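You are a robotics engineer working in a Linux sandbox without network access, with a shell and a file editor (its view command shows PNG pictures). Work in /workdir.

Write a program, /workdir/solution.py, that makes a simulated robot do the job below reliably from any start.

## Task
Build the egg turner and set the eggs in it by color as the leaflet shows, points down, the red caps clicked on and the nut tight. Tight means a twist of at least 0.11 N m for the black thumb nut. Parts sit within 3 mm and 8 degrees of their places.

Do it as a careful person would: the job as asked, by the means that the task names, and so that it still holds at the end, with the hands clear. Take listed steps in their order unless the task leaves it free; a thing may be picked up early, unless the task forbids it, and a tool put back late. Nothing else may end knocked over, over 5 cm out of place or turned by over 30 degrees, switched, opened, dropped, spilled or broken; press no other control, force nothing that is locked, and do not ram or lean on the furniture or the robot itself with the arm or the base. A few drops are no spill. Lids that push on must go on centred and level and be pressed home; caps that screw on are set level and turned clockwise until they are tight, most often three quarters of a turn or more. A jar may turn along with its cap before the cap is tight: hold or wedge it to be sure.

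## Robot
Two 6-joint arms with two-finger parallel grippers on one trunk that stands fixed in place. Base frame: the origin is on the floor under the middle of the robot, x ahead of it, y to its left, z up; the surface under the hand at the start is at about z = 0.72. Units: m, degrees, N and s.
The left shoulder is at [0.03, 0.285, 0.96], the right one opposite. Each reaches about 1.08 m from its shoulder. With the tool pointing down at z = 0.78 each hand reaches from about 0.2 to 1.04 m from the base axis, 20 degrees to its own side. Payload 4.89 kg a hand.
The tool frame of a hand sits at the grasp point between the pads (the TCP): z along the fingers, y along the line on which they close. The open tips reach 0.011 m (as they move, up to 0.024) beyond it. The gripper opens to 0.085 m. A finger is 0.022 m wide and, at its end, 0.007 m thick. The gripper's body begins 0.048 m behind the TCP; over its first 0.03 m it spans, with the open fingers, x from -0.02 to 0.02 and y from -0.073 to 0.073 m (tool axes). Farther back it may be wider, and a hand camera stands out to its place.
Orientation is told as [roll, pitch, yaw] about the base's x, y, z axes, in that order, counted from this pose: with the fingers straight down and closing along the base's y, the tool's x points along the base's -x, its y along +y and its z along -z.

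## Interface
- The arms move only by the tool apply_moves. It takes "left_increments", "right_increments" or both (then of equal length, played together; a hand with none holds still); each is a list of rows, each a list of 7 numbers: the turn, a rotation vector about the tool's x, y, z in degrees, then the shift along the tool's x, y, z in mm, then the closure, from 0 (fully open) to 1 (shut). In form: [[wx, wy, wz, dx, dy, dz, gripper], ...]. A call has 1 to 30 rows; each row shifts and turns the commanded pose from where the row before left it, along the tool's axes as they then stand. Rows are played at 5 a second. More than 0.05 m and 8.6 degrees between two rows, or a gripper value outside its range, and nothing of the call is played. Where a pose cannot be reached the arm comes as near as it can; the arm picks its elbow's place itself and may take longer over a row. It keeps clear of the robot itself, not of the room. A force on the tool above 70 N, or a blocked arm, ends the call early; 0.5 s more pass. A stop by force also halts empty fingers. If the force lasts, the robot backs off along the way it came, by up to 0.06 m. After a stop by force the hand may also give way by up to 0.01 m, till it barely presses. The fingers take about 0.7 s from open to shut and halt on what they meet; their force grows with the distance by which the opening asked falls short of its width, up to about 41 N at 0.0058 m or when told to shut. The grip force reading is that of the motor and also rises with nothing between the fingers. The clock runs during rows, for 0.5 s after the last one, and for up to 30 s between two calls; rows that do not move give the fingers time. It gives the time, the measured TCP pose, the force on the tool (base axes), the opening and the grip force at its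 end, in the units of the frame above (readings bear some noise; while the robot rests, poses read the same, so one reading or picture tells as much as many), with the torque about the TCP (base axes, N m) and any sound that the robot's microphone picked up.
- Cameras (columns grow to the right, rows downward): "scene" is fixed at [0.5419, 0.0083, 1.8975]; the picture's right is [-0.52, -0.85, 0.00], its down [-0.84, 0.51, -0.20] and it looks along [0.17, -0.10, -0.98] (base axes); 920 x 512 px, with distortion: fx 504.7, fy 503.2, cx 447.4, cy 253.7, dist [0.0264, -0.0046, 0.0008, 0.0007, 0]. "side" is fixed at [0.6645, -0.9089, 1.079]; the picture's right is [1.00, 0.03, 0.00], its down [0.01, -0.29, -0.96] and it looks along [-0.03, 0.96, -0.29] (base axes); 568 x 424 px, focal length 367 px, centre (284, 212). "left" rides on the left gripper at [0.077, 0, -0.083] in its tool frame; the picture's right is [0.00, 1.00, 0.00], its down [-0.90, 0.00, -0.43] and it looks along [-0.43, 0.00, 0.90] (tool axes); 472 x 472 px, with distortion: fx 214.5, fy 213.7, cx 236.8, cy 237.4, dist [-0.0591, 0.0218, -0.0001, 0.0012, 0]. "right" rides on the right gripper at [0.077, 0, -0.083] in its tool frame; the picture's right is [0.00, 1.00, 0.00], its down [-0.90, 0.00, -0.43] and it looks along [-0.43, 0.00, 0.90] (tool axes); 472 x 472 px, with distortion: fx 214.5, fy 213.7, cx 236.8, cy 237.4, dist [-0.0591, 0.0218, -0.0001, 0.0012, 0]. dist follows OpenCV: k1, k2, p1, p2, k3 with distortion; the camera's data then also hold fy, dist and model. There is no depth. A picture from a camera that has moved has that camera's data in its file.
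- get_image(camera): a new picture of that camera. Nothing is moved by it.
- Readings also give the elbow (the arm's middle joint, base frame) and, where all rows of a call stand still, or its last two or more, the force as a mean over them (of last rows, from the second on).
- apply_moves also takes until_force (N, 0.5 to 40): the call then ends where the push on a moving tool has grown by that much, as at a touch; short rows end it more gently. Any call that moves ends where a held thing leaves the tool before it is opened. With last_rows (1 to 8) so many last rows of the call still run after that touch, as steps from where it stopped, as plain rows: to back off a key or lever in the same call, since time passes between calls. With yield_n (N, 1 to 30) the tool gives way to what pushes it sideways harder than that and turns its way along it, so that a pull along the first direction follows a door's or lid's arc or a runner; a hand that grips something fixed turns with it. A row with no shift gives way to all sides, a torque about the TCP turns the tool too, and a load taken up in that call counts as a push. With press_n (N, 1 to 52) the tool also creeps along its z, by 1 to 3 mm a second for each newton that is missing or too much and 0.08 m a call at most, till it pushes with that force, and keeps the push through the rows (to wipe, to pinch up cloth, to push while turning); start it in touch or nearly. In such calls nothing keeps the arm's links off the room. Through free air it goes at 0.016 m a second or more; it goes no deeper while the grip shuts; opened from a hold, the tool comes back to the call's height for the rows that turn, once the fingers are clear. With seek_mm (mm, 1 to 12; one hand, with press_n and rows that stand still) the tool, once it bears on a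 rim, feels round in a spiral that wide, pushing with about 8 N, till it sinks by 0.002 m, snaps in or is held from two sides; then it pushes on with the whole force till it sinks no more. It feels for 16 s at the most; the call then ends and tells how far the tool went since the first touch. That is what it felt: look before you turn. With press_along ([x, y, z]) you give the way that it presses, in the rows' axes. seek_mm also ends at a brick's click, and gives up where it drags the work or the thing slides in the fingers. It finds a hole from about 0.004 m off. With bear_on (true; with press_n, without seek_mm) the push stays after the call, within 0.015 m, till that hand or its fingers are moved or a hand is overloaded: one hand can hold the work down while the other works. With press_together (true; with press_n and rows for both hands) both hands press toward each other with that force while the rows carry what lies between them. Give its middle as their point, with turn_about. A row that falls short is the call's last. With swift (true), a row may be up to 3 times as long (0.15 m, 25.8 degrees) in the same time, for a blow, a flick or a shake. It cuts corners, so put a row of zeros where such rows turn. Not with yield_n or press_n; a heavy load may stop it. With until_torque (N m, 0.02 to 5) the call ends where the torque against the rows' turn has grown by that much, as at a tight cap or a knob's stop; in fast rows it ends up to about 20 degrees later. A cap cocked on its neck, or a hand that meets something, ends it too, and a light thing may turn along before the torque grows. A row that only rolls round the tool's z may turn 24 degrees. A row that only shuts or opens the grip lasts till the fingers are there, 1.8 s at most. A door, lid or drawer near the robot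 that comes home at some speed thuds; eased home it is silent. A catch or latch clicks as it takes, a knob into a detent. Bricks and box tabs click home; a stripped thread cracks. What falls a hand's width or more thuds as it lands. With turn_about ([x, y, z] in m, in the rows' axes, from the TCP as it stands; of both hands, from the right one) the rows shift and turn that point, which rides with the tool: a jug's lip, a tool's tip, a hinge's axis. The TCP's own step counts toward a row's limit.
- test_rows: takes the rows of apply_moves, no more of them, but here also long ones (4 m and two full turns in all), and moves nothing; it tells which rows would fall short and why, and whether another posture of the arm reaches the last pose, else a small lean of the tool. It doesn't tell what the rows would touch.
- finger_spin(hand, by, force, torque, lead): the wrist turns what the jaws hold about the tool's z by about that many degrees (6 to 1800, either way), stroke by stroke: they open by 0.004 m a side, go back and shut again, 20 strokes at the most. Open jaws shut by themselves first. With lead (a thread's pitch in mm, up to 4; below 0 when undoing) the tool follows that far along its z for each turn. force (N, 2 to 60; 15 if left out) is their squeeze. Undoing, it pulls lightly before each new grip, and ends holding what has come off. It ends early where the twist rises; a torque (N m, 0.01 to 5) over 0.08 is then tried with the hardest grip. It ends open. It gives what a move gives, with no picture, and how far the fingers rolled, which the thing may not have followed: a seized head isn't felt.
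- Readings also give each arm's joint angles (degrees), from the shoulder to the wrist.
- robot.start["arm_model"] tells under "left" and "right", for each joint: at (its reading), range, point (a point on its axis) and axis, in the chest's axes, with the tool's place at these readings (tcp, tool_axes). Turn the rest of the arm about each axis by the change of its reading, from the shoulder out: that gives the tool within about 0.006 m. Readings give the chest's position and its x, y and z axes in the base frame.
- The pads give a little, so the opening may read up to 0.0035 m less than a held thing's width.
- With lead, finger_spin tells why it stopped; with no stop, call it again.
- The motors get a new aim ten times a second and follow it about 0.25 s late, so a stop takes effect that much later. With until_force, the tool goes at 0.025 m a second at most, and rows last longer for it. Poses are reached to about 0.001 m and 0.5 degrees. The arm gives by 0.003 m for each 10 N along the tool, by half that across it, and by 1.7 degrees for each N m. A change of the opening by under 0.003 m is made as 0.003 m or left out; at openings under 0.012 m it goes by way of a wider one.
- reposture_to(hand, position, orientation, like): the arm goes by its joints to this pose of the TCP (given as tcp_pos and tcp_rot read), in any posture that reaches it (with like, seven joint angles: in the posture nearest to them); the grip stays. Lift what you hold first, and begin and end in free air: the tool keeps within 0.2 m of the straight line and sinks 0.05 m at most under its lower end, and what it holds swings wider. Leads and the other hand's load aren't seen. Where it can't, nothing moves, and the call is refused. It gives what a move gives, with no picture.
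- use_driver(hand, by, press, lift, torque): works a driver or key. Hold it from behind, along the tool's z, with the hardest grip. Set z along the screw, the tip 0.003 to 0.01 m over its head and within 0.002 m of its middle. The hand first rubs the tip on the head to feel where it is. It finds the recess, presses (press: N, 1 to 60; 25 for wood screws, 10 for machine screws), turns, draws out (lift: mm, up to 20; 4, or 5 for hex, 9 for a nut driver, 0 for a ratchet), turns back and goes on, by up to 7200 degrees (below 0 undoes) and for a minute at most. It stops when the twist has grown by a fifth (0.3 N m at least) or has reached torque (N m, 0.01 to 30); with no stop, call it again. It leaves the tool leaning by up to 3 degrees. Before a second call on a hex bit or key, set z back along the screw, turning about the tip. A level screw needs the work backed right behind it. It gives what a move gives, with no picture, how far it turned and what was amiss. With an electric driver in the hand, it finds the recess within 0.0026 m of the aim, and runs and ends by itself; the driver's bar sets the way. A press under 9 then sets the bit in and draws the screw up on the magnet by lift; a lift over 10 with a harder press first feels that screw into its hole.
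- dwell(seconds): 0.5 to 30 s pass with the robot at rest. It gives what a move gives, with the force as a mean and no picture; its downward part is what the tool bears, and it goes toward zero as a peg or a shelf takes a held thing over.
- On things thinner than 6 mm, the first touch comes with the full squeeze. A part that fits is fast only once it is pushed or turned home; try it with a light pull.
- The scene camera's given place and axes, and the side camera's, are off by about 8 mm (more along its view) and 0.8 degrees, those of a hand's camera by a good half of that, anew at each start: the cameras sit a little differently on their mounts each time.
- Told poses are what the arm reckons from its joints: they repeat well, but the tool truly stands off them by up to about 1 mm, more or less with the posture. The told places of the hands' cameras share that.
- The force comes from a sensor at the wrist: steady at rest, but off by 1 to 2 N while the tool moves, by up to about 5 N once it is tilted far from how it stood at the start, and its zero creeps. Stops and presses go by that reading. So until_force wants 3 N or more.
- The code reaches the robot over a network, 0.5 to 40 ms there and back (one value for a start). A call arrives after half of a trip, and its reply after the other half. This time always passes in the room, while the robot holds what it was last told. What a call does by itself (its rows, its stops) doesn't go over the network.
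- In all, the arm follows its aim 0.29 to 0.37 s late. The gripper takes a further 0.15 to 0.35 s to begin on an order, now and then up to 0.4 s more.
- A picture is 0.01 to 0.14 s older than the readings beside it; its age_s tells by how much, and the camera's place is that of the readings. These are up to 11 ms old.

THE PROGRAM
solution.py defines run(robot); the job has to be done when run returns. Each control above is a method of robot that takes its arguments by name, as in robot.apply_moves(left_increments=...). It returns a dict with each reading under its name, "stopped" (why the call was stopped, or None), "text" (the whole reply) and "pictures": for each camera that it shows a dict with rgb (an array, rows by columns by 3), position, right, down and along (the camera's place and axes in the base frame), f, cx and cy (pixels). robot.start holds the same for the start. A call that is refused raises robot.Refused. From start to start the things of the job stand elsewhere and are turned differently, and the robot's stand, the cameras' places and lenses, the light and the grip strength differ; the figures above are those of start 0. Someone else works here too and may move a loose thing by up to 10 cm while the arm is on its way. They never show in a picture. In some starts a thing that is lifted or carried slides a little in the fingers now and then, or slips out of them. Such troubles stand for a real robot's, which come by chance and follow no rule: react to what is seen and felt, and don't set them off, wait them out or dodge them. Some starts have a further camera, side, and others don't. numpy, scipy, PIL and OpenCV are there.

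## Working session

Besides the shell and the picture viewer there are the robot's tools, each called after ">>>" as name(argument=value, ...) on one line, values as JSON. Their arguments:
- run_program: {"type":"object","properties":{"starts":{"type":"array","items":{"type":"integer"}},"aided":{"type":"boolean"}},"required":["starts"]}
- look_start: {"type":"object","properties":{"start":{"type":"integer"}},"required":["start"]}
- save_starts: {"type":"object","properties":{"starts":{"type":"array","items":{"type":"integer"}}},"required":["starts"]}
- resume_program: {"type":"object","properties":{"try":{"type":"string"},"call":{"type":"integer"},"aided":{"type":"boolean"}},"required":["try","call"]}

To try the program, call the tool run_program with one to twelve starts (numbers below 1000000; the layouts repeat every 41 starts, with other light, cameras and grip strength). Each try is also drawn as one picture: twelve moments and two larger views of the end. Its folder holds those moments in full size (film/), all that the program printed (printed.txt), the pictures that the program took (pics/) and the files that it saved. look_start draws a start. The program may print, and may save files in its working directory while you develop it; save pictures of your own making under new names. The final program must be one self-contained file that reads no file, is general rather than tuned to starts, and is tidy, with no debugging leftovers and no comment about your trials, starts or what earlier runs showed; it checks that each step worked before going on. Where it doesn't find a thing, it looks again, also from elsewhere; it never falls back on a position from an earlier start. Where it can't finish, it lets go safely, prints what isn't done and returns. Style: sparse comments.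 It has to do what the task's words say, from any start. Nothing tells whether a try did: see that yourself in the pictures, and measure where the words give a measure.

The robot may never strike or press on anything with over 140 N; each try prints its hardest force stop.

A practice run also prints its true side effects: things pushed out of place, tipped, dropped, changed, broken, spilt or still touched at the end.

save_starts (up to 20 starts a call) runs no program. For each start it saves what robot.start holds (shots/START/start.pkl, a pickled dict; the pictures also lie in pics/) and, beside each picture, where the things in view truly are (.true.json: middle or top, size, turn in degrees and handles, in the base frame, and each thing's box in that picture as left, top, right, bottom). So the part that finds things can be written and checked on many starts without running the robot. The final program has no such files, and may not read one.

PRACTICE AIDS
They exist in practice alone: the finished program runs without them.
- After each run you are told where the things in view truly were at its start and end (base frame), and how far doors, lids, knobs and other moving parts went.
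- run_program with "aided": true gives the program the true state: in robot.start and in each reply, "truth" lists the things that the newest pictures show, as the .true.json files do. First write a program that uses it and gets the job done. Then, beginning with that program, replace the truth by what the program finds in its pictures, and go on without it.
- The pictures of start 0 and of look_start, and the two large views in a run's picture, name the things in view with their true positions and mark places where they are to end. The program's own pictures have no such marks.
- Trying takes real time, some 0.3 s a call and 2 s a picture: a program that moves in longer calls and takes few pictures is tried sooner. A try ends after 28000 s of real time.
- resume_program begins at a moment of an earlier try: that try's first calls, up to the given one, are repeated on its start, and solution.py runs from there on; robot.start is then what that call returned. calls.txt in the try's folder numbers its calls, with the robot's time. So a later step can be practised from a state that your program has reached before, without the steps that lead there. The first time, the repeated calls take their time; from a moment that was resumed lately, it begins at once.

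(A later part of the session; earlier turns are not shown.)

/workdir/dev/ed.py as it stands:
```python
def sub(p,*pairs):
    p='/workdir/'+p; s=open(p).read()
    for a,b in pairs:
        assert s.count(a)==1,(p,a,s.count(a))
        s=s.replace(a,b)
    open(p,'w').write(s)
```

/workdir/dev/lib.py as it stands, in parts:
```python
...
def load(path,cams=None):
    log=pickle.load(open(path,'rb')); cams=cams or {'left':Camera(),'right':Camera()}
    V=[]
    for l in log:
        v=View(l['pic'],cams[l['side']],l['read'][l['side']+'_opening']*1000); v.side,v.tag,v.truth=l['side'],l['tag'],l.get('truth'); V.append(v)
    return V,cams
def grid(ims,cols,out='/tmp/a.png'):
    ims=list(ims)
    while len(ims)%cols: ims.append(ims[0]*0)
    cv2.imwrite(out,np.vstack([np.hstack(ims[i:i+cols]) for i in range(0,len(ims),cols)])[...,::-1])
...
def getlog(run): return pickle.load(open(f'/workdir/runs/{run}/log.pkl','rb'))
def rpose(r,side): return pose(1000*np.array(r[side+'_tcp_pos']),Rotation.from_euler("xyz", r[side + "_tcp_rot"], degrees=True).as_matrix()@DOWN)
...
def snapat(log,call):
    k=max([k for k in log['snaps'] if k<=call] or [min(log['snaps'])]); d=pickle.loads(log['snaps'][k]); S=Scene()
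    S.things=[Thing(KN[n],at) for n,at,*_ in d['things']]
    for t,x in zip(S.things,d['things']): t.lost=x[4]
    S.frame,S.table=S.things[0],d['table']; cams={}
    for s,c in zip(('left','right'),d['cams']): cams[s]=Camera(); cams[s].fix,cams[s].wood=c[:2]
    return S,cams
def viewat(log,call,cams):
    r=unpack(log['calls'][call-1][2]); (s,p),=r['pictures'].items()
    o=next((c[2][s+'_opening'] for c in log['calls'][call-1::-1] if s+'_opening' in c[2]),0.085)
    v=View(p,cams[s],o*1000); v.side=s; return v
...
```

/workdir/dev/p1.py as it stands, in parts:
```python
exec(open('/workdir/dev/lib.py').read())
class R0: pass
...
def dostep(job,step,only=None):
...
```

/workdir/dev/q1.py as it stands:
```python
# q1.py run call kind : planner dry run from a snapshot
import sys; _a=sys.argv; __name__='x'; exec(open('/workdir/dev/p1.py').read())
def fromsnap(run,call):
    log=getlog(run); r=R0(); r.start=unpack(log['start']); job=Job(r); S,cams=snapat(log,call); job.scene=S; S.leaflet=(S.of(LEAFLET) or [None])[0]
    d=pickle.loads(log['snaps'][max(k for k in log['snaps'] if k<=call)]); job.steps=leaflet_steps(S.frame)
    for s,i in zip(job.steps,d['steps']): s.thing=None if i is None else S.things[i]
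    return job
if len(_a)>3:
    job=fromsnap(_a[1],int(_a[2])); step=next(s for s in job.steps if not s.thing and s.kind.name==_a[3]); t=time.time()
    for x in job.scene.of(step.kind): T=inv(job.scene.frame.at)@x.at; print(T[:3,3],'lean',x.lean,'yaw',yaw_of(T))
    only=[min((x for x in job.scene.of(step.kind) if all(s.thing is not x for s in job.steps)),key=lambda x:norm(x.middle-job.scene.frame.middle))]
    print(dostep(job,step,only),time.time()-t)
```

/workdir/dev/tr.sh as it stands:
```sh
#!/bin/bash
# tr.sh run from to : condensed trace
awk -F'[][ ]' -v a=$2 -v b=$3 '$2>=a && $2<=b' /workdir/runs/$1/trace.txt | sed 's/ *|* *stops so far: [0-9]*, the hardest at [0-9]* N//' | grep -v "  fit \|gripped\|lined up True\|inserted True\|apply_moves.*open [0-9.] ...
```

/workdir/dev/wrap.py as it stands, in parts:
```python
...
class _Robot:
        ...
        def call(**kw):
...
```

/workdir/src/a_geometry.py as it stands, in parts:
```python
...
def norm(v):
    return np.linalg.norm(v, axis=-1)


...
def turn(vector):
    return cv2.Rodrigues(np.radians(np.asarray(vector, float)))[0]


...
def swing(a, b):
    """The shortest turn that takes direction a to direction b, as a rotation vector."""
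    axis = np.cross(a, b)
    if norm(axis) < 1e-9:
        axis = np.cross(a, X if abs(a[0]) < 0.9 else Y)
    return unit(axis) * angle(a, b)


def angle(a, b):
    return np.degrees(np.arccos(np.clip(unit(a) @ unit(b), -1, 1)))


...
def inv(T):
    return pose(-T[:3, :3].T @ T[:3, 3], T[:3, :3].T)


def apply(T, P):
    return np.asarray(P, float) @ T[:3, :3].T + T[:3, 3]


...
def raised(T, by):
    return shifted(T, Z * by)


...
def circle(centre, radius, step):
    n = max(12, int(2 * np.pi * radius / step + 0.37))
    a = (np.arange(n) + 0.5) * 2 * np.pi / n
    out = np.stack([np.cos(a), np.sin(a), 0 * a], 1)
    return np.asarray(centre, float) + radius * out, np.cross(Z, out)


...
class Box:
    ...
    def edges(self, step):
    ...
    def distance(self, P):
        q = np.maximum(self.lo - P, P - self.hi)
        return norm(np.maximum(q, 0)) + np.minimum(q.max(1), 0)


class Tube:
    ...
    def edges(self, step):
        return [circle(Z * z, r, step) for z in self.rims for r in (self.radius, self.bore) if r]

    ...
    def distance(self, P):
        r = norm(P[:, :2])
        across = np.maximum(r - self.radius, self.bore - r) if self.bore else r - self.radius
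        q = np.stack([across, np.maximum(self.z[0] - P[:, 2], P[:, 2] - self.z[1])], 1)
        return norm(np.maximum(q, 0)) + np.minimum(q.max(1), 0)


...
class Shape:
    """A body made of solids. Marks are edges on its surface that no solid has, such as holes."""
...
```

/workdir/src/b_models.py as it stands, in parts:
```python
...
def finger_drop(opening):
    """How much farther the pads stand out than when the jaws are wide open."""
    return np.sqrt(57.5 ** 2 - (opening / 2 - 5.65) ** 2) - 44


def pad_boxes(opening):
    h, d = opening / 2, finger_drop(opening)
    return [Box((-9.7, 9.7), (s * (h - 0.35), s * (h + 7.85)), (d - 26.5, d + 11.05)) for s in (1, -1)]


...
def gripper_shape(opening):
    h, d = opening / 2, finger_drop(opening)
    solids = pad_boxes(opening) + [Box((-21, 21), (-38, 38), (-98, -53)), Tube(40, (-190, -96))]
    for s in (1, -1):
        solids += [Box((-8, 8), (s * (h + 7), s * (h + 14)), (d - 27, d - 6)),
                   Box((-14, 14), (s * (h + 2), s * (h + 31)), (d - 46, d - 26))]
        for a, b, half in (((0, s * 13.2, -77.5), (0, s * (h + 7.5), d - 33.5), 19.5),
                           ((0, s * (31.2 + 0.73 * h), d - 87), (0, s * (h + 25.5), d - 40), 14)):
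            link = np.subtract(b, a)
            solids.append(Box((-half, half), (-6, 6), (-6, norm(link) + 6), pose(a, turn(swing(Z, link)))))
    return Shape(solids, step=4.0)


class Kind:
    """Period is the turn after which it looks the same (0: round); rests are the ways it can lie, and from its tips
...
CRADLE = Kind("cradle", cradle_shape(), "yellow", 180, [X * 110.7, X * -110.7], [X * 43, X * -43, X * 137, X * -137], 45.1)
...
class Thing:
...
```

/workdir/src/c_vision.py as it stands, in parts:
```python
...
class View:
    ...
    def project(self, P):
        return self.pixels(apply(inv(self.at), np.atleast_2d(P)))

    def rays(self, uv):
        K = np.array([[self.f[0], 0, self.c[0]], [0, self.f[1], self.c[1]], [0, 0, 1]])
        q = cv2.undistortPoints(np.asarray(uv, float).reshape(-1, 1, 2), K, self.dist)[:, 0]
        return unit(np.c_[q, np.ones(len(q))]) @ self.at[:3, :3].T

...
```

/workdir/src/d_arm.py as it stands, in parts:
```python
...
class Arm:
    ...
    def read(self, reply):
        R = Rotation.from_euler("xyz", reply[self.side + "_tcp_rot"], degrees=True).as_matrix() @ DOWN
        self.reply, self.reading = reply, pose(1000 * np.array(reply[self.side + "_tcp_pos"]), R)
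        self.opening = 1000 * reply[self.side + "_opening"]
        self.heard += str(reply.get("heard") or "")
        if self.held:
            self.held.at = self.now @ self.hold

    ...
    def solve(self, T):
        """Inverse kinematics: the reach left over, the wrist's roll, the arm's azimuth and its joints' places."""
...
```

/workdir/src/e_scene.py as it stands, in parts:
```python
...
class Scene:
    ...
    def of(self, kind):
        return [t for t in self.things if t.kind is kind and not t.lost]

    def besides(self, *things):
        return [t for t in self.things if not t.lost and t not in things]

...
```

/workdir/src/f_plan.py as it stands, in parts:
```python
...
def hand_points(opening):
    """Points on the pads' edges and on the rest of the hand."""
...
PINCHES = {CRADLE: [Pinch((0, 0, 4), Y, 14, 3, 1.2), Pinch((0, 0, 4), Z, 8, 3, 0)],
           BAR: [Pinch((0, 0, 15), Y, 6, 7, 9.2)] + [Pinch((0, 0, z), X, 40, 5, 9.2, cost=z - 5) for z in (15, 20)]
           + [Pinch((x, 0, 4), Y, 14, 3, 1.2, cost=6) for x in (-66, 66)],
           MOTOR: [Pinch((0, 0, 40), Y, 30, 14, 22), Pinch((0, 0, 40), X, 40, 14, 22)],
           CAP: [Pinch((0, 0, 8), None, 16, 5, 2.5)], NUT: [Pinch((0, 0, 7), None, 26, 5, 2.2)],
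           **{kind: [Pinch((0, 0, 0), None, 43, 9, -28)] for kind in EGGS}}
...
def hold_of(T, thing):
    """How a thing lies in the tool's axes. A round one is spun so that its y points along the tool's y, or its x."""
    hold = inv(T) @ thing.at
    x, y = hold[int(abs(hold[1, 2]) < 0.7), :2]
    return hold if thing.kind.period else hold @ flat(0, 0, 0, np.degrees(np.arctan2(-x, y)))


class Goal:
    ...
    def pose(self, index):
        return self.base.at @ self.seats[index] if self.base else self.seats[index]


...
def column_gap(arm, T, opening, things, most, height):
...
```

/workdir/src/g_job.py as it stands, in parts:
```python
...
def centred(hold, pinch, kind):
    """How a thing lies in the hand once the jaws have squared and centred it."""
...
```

View /tmp/a.png

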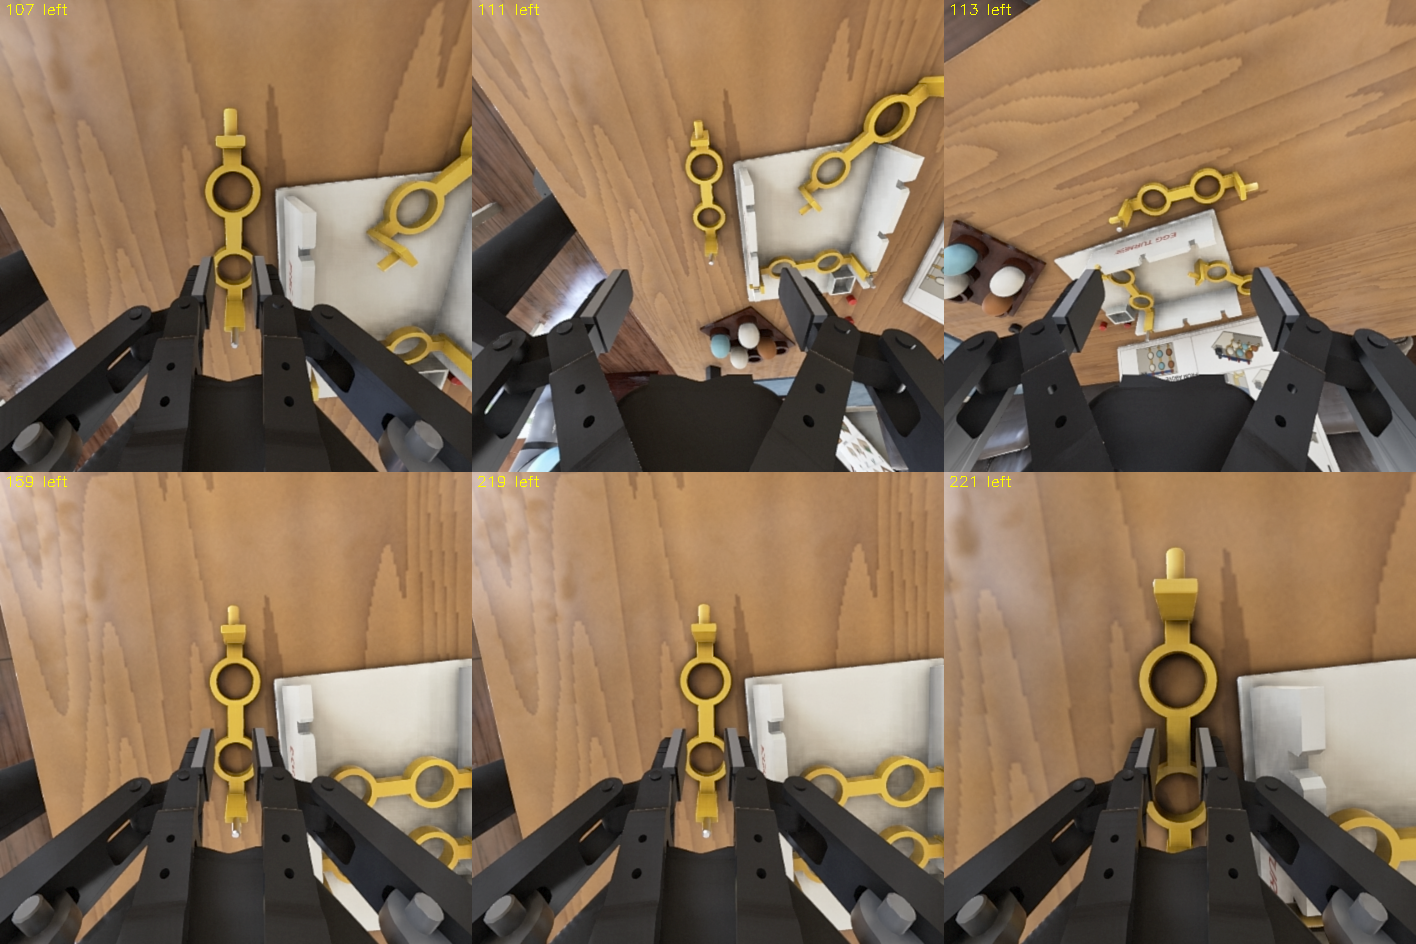

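```bash
cd /workdir; sed -n 1,200p src/c_vision.py
```

```text
# ---------------------------------------------------------------- pictures

MOUNT = pose((77, 0, -83), Rotation.from_euler("xyz", [-25.5, 0, 90], degrees=True).as_matrix())

# Against the table's wood: log red/green, log blue/green, their spread, and the range of log brightness.
TINTS = {"wood": (0.02, -0.02, 0.14, -1.6, 0.8), "grey": (-0.33, 0.48, 0.15, -3.0, 2.0),
         "blue": (-0.68, 0.62, 0.14, -0.3, 2.0), "navy": (-0.9, 1.2, 0.2, -2.2, -0.3),
         "red": (0.9, 0.25, 0.22, -2.4, 0.0), "board": (0.25, 0.27, 0.15, -2.6, -1.1),
         "yellow": (-0.03, -0.75, 0.22, -1.2, 1.2)}


class Camera:
    """What is known of one hand's camera: how it truly sits on its mount and how it shows the wood."""

    def __init__(self):
        self.fix, self.wood = np.eye(4), np.array([0.4, -0.54])


class View:
    def __init__(self, picture, camera, opening):
        self.image = np.asarray(picture["rgb"]).astype(np.float32)
        self.size = np.array(self.image.shape[1::-1])
        axes = np.array([picture["right"], picture["down"], picture["along"]], float).T
        self.told = pose(1000 * np.array(picture["position"]), Rotation.from_matrix(axes).as_matrix())
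        self.f = np.array([picture["f"], picture.get("fy", picture["f"])], float)
        self.c = np.array([picture["cx"], picture["cy"]], float) - 0.5
        self.dist = np.array(picture.get("dist", np.zeros(5)), float)
        self.camera, self.opening = camera, opening
        self.tool = self.told @ inv(MOUNT)
        self.tints, self.maps, self.depths = self.against_wood(), {}, {}

    @property
    def at(self):
        return self.told @ self.camera.fix

    @property
    def eye(self):
        return self.at[:3, 3]

    def against_wood(self):
        logs = np.log(cv2.GaussianBlur(self.image, (0, 0), 0.7) + 4)
        tints = np.dstack([logs[..., 0] - logs[..., 1], logs[..., 2] - logs[..., 1], logs[..., 1]])
        some = tints[::3, ::3].reshape(-1, 3)
        wood = np.r_[self.camera.wood, np.percentile(some[:, 2], 90) - 0.9]
        for reach in (0.3, 0.2, 0.12):
            near = (norm(some[:, :2] - wood[:2]) < reach) & (some[:, 2] > 3.2)
            if near.mean() > 0.02:
                wood = np.median(some[near], 0)
        self.camera.wood = (self.camera.wood + wood[:2]) / 2
        return tints - wood.astype(np.float32)

    def colour(self, name):
        """For each pixel, how likely it shows that colour."""
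        if not self.maps:
            a, b, light = np.moveaxis(self.tints, 2, 0)
            costs = np.array([((a - ta) ** 2 + (b - tb) ** 2) / spread ** 2
                              + ((light - np.clip(light, low, high)) / 0.2) ** 2
                              for ta, tb, spread, low, high in TINTS.values()])
            odds = np.exp((costs.min(0) - costs) / 3)
            self.maps = dict(zip(TINTS, odds / odds.sum(0)))
            self.maps["white"] = self.maps["grey"] * np.clip((light + 0.8) / 0.7, 0, 1)
            self.maps["black"] = self.maps["grey"] * np.clip((0.4 - light) / 0.6, 0, 1)
            self.maps["table"], self.maps["any"] = self.maps["wood"] * (light > -0.8), 1 - self.maps["wood"]
            warmth = cv2.GaussianBlur(a + 0.35 * b + 0.05 * light, (0, 0), 1.0)
            self.maps["brown"] = self.maps["wood"] * np.clip(warmth / 0.11, 0, 1)
        return self.maps[name]

    def pixels(self, P):
        """Pixels of points given in the camera's frame."""
        x, y = (P[:, :2] / np.maximum(P[:, 2:], 1e-3)).T
        k1, k2, p1, p2, k3 = self.dist
        r = np.minimum(x * x + y * y, 4.0)
        gain = 1 + r * (k1 + r * (k2 + r * k3))
        bent = np.stack([x * gain + 2 * p1 * x * y + p2 * (r + 2 * x * x),
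                         y * gain + 2 * p2 * x * y + p1 * (r + 2 * y * y)], 1)
        return bent * self.f + self.c

    def project(self, P):
        return self.pixels(apply(inv(self.at), np.atleast_2d(P)))

    def rays(self, uv):
        K = np.array([[self.f[0], 0, self.c[0]], [0, self.f[1], self.c[1]], [0, 0, 1]])
        q = cv2.undistortPoints(np.asarray(uv, float).reshape(-1, 1, 2), K, self.dist)[:, 0]
        return unit(np.c_[q, np.ones(len(q))]) @ self.at[:3, :3].T

    def inside(self, uv, margin=4):
        return ((uv > margin) & (uv < self.size - 1 - margin)).all(-1)

    def cover(self, things, grow=1):
        """A half-size picture of the distance to the nearest of the gripper and the things."""
        width, height = self.size // 2
        depth = np.full((height, width), 1e4, np.float32)
        for shape, at in [(gripper_shape(round(self.opening)), self.tool)] + [(t.shape, t.at) for t in things]:
            key = (id(shape), np.round(inv(self.at) @ at, 4).tobytes())
            if key not in self.depths:
                self.depths = dict(list(self.depths.items())[-40:])
                self.depths[key] = self.depth_of(shape, at, width, height)
            depth = np.minimum(depth, self.depths[key])
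        return cv2.erode(depth, np.ones((2 * grow + 1,) * 2, np.uint8))

    def depth_of(self, shape, at, width, height):
        depth = np.full((height, width), 1e4, np.float32)
        for solid, back in zip(shape.solids, shape.backs):
            P = apply(inv(self.at) @ at @ solid.at, solid.corners())
            if P[:, 2].max() < 1:
                continue
            uv = self.pixels(P) / 2
            lo = np.clip(uv.min(0) - 4, 0, (width, height)).astype(int) if P[:, 2].min() > 1 else (0, 0)
            hi = np.clip(uv.max(0) + 5, 0, (width, height)).astype(int) if P[:, 2].min() > 1 else (width, height)
            window = depth[lo[1]:hi[1], lo[0]:hi[0]]
            if window.size:
                local = back @ inv(at)
                D = self.rays(2 * np.dstack(np.meshgrid(range(lo[0], hi[0]), range(lo[1], hi[1]))))
                t = solid.hit(apply(local, self.eye), D @ local[:3, :3].T)[0]
                np.minimum(window, t.reshape(window.shape), out=window, casting="unsafe")
        return depth

    def shows(self, P, cover):
        """Which points of the room are in the picture and not hidden, and their pixels."""
        local = apply(inv(self.at), P)
        uv = self.pixels(local)
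        free = sample(cover, uv / 2, cv2.INTER_NEAREST) > norm(local) - 2.5
        return free & self.inside(uv) & (local[:, 2] > 20), uv


def sample(image, uv, how=cv2.INTER_LINEAR):
    uv = np.asarray(uv, np.float32)
    grid = uv.reshape(-1, 2)
    grid = np.vstack([grid, np.zeros((256 - len(grid) % 256, 2), np.float32)]).reshape(-1, 256, 2)
    out = cv2.remap(image, grid, None, how, borderMode=cv2.BORDER_REPLICATE)
    return out.reshape(-1, *image.shape[2:])[:uv.size // 2].reshape(*uv.shape[:-1], *image.shape[2:])


class Edges:
    """A thing's edges in one view, each paired with the picture's edge nearest across it."""

    def __init__(self, view, thing, cover, reach):
        self.view, back = view, inv(view.at)
        reach = round(2 * reach) / 2
        P, M, outer = thing.shape.edges(apply(inv(thing.at), view.eye))
        self.count = outer.sum()
        keep = (outer | (reach < 3)) & view.shows(apply(thing.at, P), cover)[0]
        self.points, self.outer = P[keep], outer[keep]
        self.tinted = self.outer & (self.points[:, 2] < thing.kind.steel)
        P, M = apply(back @ thing.at, self.points), M[keep] @ (back @ thing.at)[:3, :3].T
        uv = view.pixels(P)
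        along = unit(view.pixels(P + 0.2 * unit(np.cross(M, P))) - uv)
        n = np.stack([-along[:, 1], along[:, 0]], 1)
        n *= np.sign(((view.pixels(P + 0.2 * M) - uv) * n).sum(1))[:, None]
        t = np.arange(-reach - 2, reach + 2.01, 0.5)
        grid = uv[:, None] + t[:, None] * n[:, None]
        profile = sum(sample(view.image, grid + s * along[:, None]) for s in (-0.8, 0, 0.8)) / 3
        slope = 2 * norm(ndimage.gaussian_filter1d(profile, 1.2, axis=1, order=1, mode="nearest"))
        slope *= 120 / (profile.mean((1, 2))[:, None] + 40)
        own = sample(view.colour(thing.kind.colour), grid)
        step = own[:, :-8] - own[:, 8:]
        if thing.kind.colour == "brown":
            step = np.maximum(step, 0.2 * sample(view.colour("wood"), grid[:, :-8]))
        peak = (slope[:, 4:-4] >= slope[:, 3:-5]) & (slope[:, 4:-4] > slope[:, 5:-3])
        score = np.sqrt(slope[:, 4:-4]) * peak * np.exp(-0.5 * (t[4:-4] / reach) ** 2)
        score *= np.where(self.tinted[:, None], np.clip(step, 0.1, 1), 1)
        rows, k = np.arange(len(P)), score.argmax(1)
        a, b, c = (slope[rows, k + j] for j in (3, 4, 5))
        self.offset = t[k + 4] + 0.25 * np.clip((a - c) / np.minimum(a - 2 * b + c, -1e-6), -1, 1)
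        self.found, self.normal = uv + self.offset[:, None] * n, n
        self.strength, self.step = b * (score[rows, k] > 0), step[rows, k]
        self.weight = np.clip(self.strength / 8 - 0.2, 0, 1) * np.where(self.tinted, np.clip(2 * self.step, 0.3, 1), 0.5)
        self.weight *= np.minimum(1, thing.shape.step * view.f[0] / norm(P) / 1.5)
        self.scale = np.full(len(P), max(0.35, reach / 4))

    def terms(self, at):
        """Misses in pixels, and their rates for shifts and turns of the thing (room axes) and of the camera."""
        view = self.view
        W = apply(at, self.points)
        P = apply(inv(view.at), W)
        uv = view.pixels(P)
        g = np.stack([((view.pixels(P + 0.01 * e) - uv) * self.normal).sum(1) * 100 for e in (X, Y, Z)], 1)
        G = g @ view.at[:3, :3].T
        return (((uv - self.found) * self.normal).sum(1), np.hstack([G, np.radians(np.cross(W - at[:3, 3], G))]),
                -np.hstack([g, np.radians(np.cross(P, g))]))


def robust_step(J, miss, weight, prior, gone, scale):
    step = np.zeros(len(gone))
    for _ in range(6):
        w = weight / (1 + ((miss + J @ step) / scale) ** 2)
        H = (J.T * w) @ J + prior
        step = -np.linalg.solve(H, (J.T * w) @ miss + prior @ gone)
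    return step, H


def stiffness(give, axes=np.eye(3)):
    both = np.kron(np.eye(2), axes)
    return both @ np.diag(1 / np.asarray(give, float) ** 2) @ both.T


FLAT = stiffness((30, 30, 0.3, 0.02, 0.02, 30))
LOOSE = stiffness((30, 30, 30, 40, 40, 40))
```

```bash
cd /workdir; cat > dev/g1.py <<'E'
# overlay of the gripper model: g1.py run call...
import sys; exec(open('/workdir/dev/lib.py').read())
log=getlog(sys.argv[1]); ims=[]
for k in map(int,sys.argv[2:]):
    S,cams=snapat(log,k); v=viewat(log,k,cams); s=v.side
    o=1000*next(c[2][s+'_opening'] for c in log['calls'][k-1::-1] if s+'_opening' in c[2])
    K=Kind('g',gripper_shape(round(o)),'black',180); t=Thing(K,v.tool)
    im=cv2.resize((255*(v.image/255.)**0.55).astype(np.uint8),None,fx=1.5,fy=1.5,interpolation=cv2.INTER_CUBIC)
    sh=Shape(gripper_shape(round(o)).solids,step=1.0); P,M,out=sh.edges(apply(inv(v.tool),v.eye)); P=apply(v.tool,P)
    ok=apply(inv(v.at),P)[:,2]>10
    for p,a in zip(v.project(P[ok])*1.5,out[ok]):
        if abs(p).max()<2000: cv2.circle(im,(int(p[0]),int(p[1])),1,(0,255,0) if a else (255,0,255),-1)
    cv2.putText(im,f'{k} {o:.0f}',(4,14),0,0.5,(255,255,0),1); ims.append(im[250:])
grid(ims,2)
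E
python3 dev/g1.py 017_start114 107 111 224 26
```

```text
Traceback (most recent call last):
  File "/workdir/dev/g1.py", line 5, in <module>
    S,cams=snapat(log,k); v=viewat(log,k,cams); s=v.side
                            ~~~~~~^^^^^^^^^^^^
  File "<string>", line 48, in viewat
ValueError: not enough values to unpack (expected 1, got 0)
```

View /tmp/a.png

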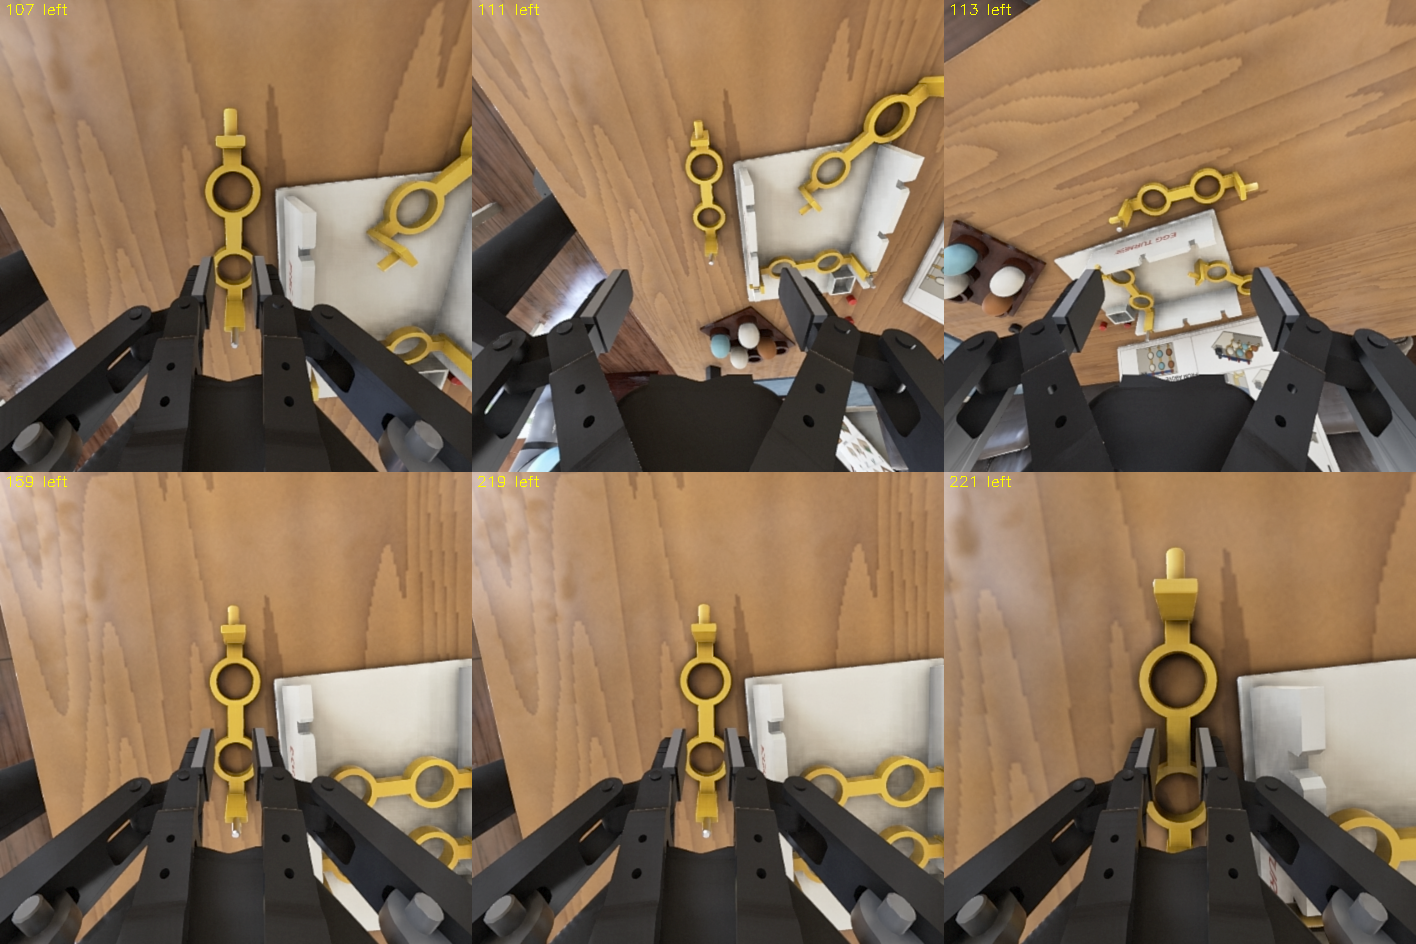

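```bash
cd /workdir; python3 dev/g1.py 017_start114 107 111 224 27
```

```text
(no output)
```

View /tmp/a.png

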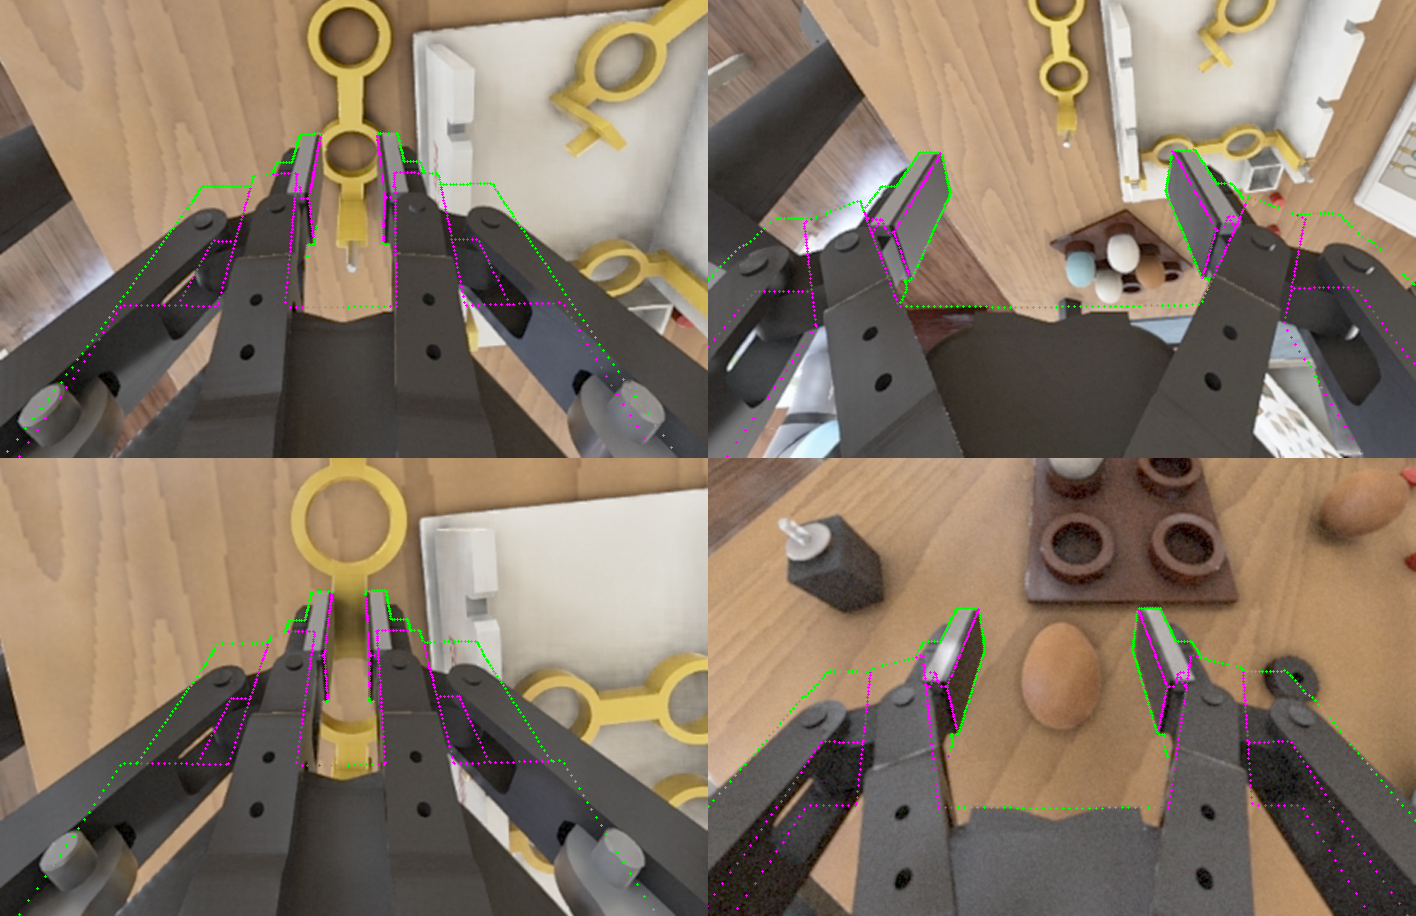

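```bash
cd /workdir; cat > /tmp/t.py <<'E'
import sys; exec(open('/workdir/dev/lib.py').read())
log=getlog('017_start114')
for k,pts in ((107,[(203,220,'f'),(486,220,'f'),(45,413,'k'),(641,405,'k'),(278,208,'s'),(418,208,'s')]),(224,[(222,678-458,'f'),(472,678-458,'f'),(64,853-458,'k'),(625,848-458,'k')]),(27,[(817-708,718-458,'f'),(1301-708,718-458,'f')])):
    S,cams=snapat(log,k); v=viewat(log,k,cams); s=v.side
    o=1000*next(c[2][s+'_opening'] for c in log['calls'][k-1::-1] if s+'_opening' in c[2]); h=o/2; d=finger_drop(o); f=np.radians(37.8-1.04*h)
    for u,w,n in pts:
        D=v.tool[:3,:3].T@v.rays([[u/1.5,(w+250)/1.5]])[0]; e=apply(inv(v.tool),v.eye)
        y,z={'f':(h+25.7,d-40),'k':(30.6+31.8*np.cos(f),-83.5+31.8*np.sin(f)),'s':(h+7.5,d-33.5)}[n]
        t=(np.sign(D[1])*y-e[1])/D[1]; print(k,n,o,e+t*D,'model',round(y,1),round(z,1))
E
python3 /tmp/t.py; cat dev/ed.py; cat dev/replay.py
```

```text
107 f 22.700000000000003 [ 13.38 -37.05 -25.48] model 37.0 -26.8
107 f 22.700000000000003 [ 10.93  37.05 -23.86] model 37.0 -26.8
107 k 22.700000000000003 [ -5.53 -59.18 -57.42] model 59.2 -69.6
107 k 22.700000000000003 [ -6.81  59.18 -56.24] model 59.2 -69.6
107 s 22.700000000000003 [ 11.76 -18.85 -19.33] model 18.9 -20.3
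107 s 22.700000000000003 [ 14.82  18.85 -23.02] model 18.9 -20.3
224 f 14.1 [ 12.1  -32.75 -24.18] model 32.8 -26.5
224 f 14.1 [ 12.2   32.75 -25.  ] model 32.8 -26.5
224 k 14.1 [ -5.71 -58.01 -54.78] model 58.0 -67.4
224 k 14.1 [ -6.93  58.01 -53.93] model 58.0 -67.4
27 f 59.2 [ 12.23 -55.3  -30.59] model 55.3 -31.7
27 f 59.2 [ 13.2   55.3  -31.46] model 55.3 -31.7
def sub(p,*pairs):
    p='/workdir/'+p; s=open(p).read()
    for a,b in pairs:
        assert s.count(a)==1,(p,a,s.count(a))
        s=s.replace(a,b)
    open(p,'w').write(s)
import pickle,sys,cv2,numpy as np
class Done(BaseException): pass
class Fake:
    class Refused(Exception): pass
    def __init__(self,log,stop=None):
        self.log,self.k,self.stop=log,0,stop; self.start=self.un(log['start']); self.truth=self.start.get('truth')
    def un(self,r):
        r=dict(r)
        if r.get('pictures'): r['pictures']={c:{**p,'rgb':cv2.imdecode(p['rgb'],1)} for c,p in r['pictures'].items()}
        return r
    def __getattr__(self,name):
        def call(**kw):
            if self.k>=len(self.log['calls']) or self.k==self.stop: raise Done()
            n,k,r=self.log['calls'][self.k]; self.k+=1
            if n!=name: print('diverged at',self.k,n,name); raise Done()
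            if 'refused' in r: raise self.Refused(r['refused'])
            if r.get('truth'): self.truth=r['truth']
            return self.un(r)
        return call
def replay(run,patch=None,stop=None,src=None):
    G={'__name__':'sol'}; exec(compile(open(src or f'/workdir/runs/{run}/solution.py').read(),'solution.py','exec'),G); G['REPLAY']=True
    f=Fake(pickle.load(open(f'/workdir/runs/{run}/log.pkl','rb')),stop); G['FAKE']=f
    if patch: patch(G)
    try: G['run'](f)
    except Done: pass
    return G
```

```bash
cd /workdir; cp -r src /tmp/src_before_114; python3 - <<'E'
exec(open('/workdir/dev/ed.py').read())
sub('src/b_models.py',("""    solids = pad_boxes(opening) + [Box((-21, 21), (-38, 38), (-98, -53)), Tube(40, (-190, -96))]
""","""    solids = pad_boxes(opening) + [Box((-21, 21), (-38, 38), (-98, -53)), Tube(40, (-190, -96))]
    crank = np.array([0, 30.6, -83.5])
    knuckle = crank + turn(X * (37.8 - 1.04 * h)) @ Y * 31.8
"""),("""        for a, b, half in (((0, s * 13.2, -77.5), (0, s * (h + 7.5), d - 33.5), 19.5),
                           ((0, s * (31.2 + 0.73 * h), d - 87), (0, s * (h + 25.5), d - 40), 14)):
            link = np.subtract(b, a)
            solids.append(Box((-half, half), (-6, 6), (-6, norm(link) + 6), pose(a, turn(swing(Z, link)))))
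""","""        for a, b, half in (((0, 13.2, -77.5), (0, h + 7.5, d - 33.5), 19.5), (knuckle, (0, h + 25.5, d - 40), 14),
                           (crank, knuckle, 14)):
            a, b = np.multiply([a, b], (1, s, 1))
            solids.append(Box((-half, half), (-6, 6), (-6, norm(b - a) + 6), pose(a, turn(swing(Z, b - a)))))
"""))
E
python3 dev/g1.py 017_start114 107 111 224 27
```

```text
(no output)
```

View /tmp/a.png

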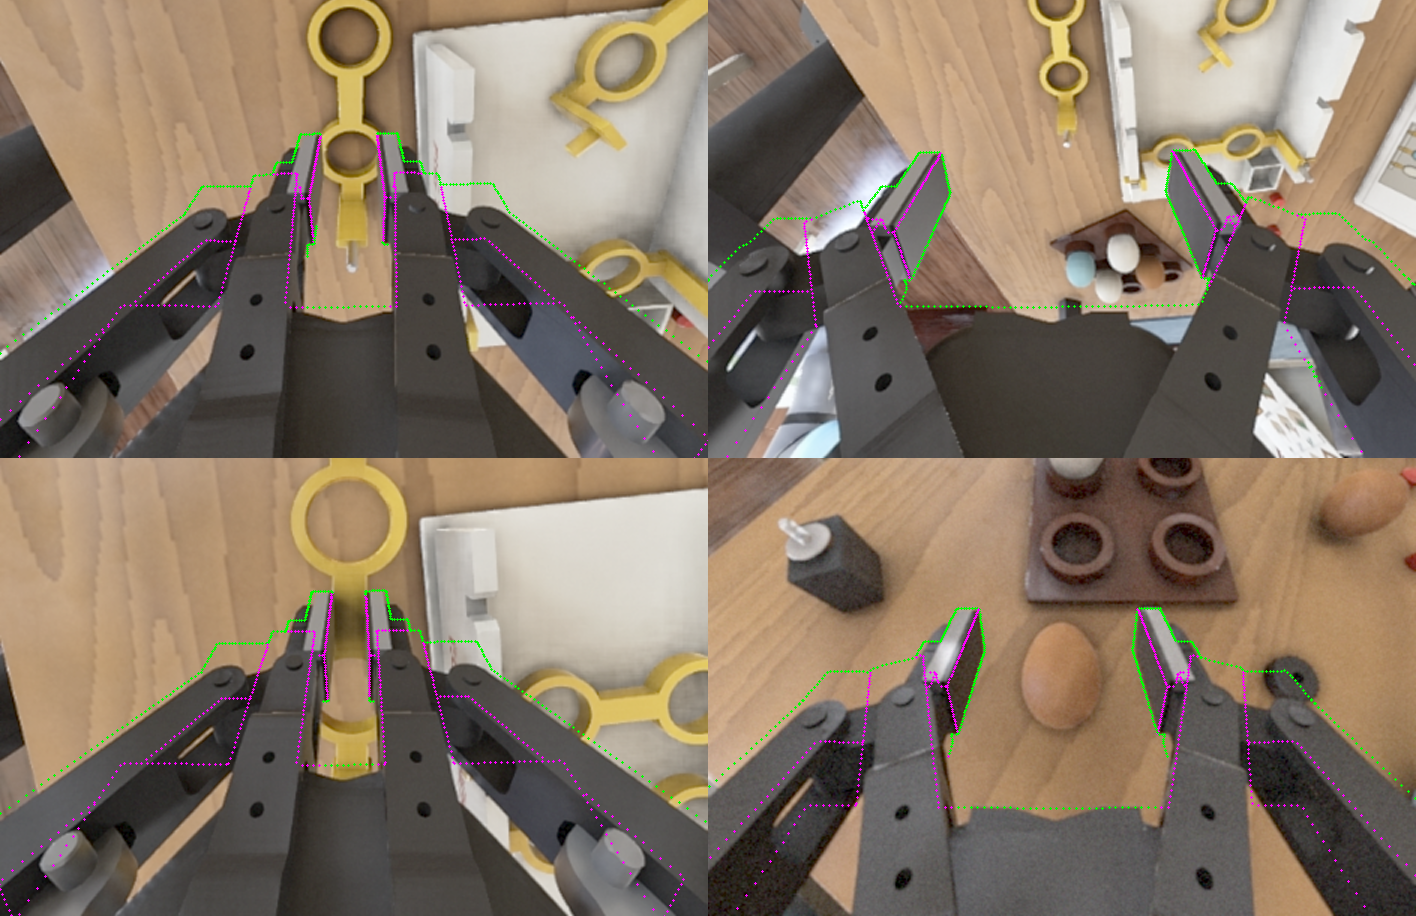

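```bash
cd /workdir; cat > /tmp/t.py <<'E'
import sys; sys.argv=['x']; exec(open('/workdir/dev/q1.py').read())
run='017_start114'; log=getlog(run)
for k in (108,160,170,180,190,200,210,220):
    job=fromsnap(run,k); arm=job.arms[0]; T=rpose(log['calls'][k-1][2],'left')
    P=apply(T,np.vstack(hand_points(23))); d=job.scene.frame.distance(P); print(k,T[:3,3],'gap %.1f'%d.min(),apply(inv(T),P[d.argmin()]))
for k,c in ((115,121),(217,223)):
    job=fromsnap(run,k); arm=job.arms[0]; T=rpose(log['calls'][c-2][2],'left'); step=next(s for s in job.steps if not s.thing)
    t=min(job.scene.of(CRADLE),key=lambda t:norm(t.middle-T[:3,3])); hold=centred(hold_of(T,t),PINCHES[CRADLE][0],CRADLE)
    G=step.pose(0)@inv(hold); print(hold, arm.solve(G)[:2],arm.solve(raised(G,47))[:2],angle(G[:3,2],-Z),[column_gap(arm,G,14+s,job.scene.besides(t),4.,50) for s in (12,7)])
    print(dostep(job,step,[t]))
E
python3 /tmp/t.py; dev/tr.sh 017_start118 0 400 | grep -n -B12 -A22 "lies badly"
```

```text
108 [655.5 206.8 753.9] gap 2.9 [ 14.    46.04 -31.19]
160 [655.1 199.  752. ] gap 1.7 [-14.    47.89 -34.76]
170 [655.2 206.5 752.9] gap 1.8 [ 14.    46.04 -31.19]
180 [655.  198.9 751.5] gap 1.6 [-14.    47.89 -34.76]
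190 [655.5 206.9 754. ] gap 2.8 [ 14.   42.5 -18.8]
200 [655.6 199.5 753. ] gap 0.7 [-14.    47.89 -34.76]
210 [656.  207.  754.6] gap 2.1 [ 14.   42.5 -18.8]
220 [654.  199.  749.6] gap 2.2 [-14.    51.59 -41.89]
[[-0.95 -0.   -0.32  1.39]
 [ 0.    1.   -0.    0.  ]
 [ 0.32 -0.   -0.95 28.89]
 [ 0.    0.    0.    1.  ]] (np.float64(221.04179066053314), np.float64(12.232392574033758)) (np.float64(218.73870365441746), np.float64(12.232392574033758)) 18.930550503432528 [4.0, 4.0]
L19/19
[[-0.94 -0.    0.33 -2.88]
 [-0.    1.    0.   -0.  ]
 [-0.33  0.   -0.94 30.06]
 [ 0.    0.    0.    1.  ]] (np.float64(74.34213750047866), np.float64(5.208818080201889)) (np.float64(68.35616563148369), np.float64(5.208818080201889)) 19.15653429934526 [4.0, 4.0]
L>L
50-[154 260.7]    apply_moves {'press_n': 50.0} z 818.3 F [-9.8, 2.3, 50.8] open 0.0156 heard: snap
51-[157 266.6]  put cap [76.94 34.3  74.01] lean [-0.04  0.09]
52-[157 266.6] === ATTEMPT cap 3
53-[159 272.1]  pick left cost 8.9 at [924.22 -87.2  749.23] lean 26 roll 8 thing lean 0
54-[170 286.9]  lowered to 10.4 cap [ 75.54 104.72  84.41] lean [-0.08 -0.1 ]
55-[171 286.9]    apply_moves {'press_n': 10, 'seek_mm': 3} z 824.2 F [0.4, 0.1, 0.9] open 0.0156 the left tool went since the first touch: [-0.003, 0.001, -0.0083] | stoppe
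56-[172 292.3]    apply_moves {'press_n': 50.0} z 816.8 F [-10.2, 1.8, 50.5] open 0.0156 heard: snap
57-[175 298.4]  put cap [ 75.28 104.62  74.07] lean [0.2 0.3]
58-[175 298.4] === ATTEMPT thumb nut
59-[178 308.4]  pick right cost 0.6 at [ 898.94 -411.52  746.24] lean 0 roll 24 thing lean 0
60-[185 319.8]  SLID [-0.58 -0.01 -1.44] [-0.   -6.83 -0.  ]
61-[185 319.8]  lined up False thumb nut [  74.84 -104.36  100.64] lean [ 5.1  -4.67]
62:[185 319.8] !!! MISHAP the thumb nut lies badly in the hand
63-[185 319.8] == SET DOWN
64-[191 328.1]  lowered to 0.8 thumb nut [-285.    -70.23    0.92] lean [-0.04 -0.02]
65-[194 330.3]  put thumb nut [-284.49  -69.34    0.14] lean [-0.14  0.06]
66-[203 344.7] == BEARINGS [789.74 100.64] -0.01974957915938993
67-[203 344.7] === ATTEMPT thumb nut
68-[205 348.0]  pick right cost 0.4 at [505.36  30.17 746.32] lean 0 roll 57 thing lean 0
69-[216 363.0]  lowered to 9.6 thumb nut [  75.41 -104.73   83.56] lean [-0.15  0.01]
70-[217 363.0]    apply_moves {'press_n': 10, 'seek_mm': 3} z 826.6 F [-3.1, -4.6, 8.4] open 0.0252 the right tool went since the first touch: [0.0008, 0.0009, -0.0029]
71-[218 380.2]    finger_spin {'hand': 'right', 'by': 360, 'force': 15, 'torque': 0.16, 'lead': 1.0} z 825.2 F [-0.1, 0.1, -0.2] open 0.0384 fingers rolled: 360.0 | strokes:
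72-[221 402.2]  put thumb nut [  75.28 -103.95   78.97] lean [-0.06 -0.07]
73-[221 402.2] === ATTEMPT thumb nut
74-[225 409.1]    finger_spin {'hand': 'right', 'by': 1020, 'force': 15, 'torque': 0.16, 'lead': 1.0} z 819.7 F [0.0, 0.0, 0.1] open 0.0387 fingers rolled: 1020.0 | strokes:
75-[228 479.1]    finger_spin {'hand': 'right', 'by': 1020, 'force': 15, 'torque': 0.16, 'lead': 1.0} z 820.4 F [0.1, -0.4, 0.1] open 0.0393 fingers rolled: 774.0 | strokes:
76-[231 543.2] === ATTEMPT back brown egg
77-[233 547.2]  pick right cost 8.5 at [ 722.89 -269.6   770.01] lean 19 roll -2 thing lean 0
78-[244 591.8]  lowered to -0.7 brown egg [ 36.81 105.01  41.89] lean [-0.07 -0.06]
79-[247 594.3]  put brown egg [ 36.44 104.63  42.49] lean [ 0.05 -0.26]
80-[247 594.3] === ATTEMPT front brown egg
81-[249 599.1]  pick right cost 2.6 at [ 800.24 -194.58  770.71] lean 8 roll 8 thing lean 3
82-[259 634.6]  lowered to -0.9 brown egg [-37.34 104.96  41.71] lean [ 0.03 -0.26]
83-[262 637.1]  put brown egg [-37.15 105.14  42.56] lean [-0.05 -0.  ]
84-[262 637.1] === ATTEMPT back blue egg
```

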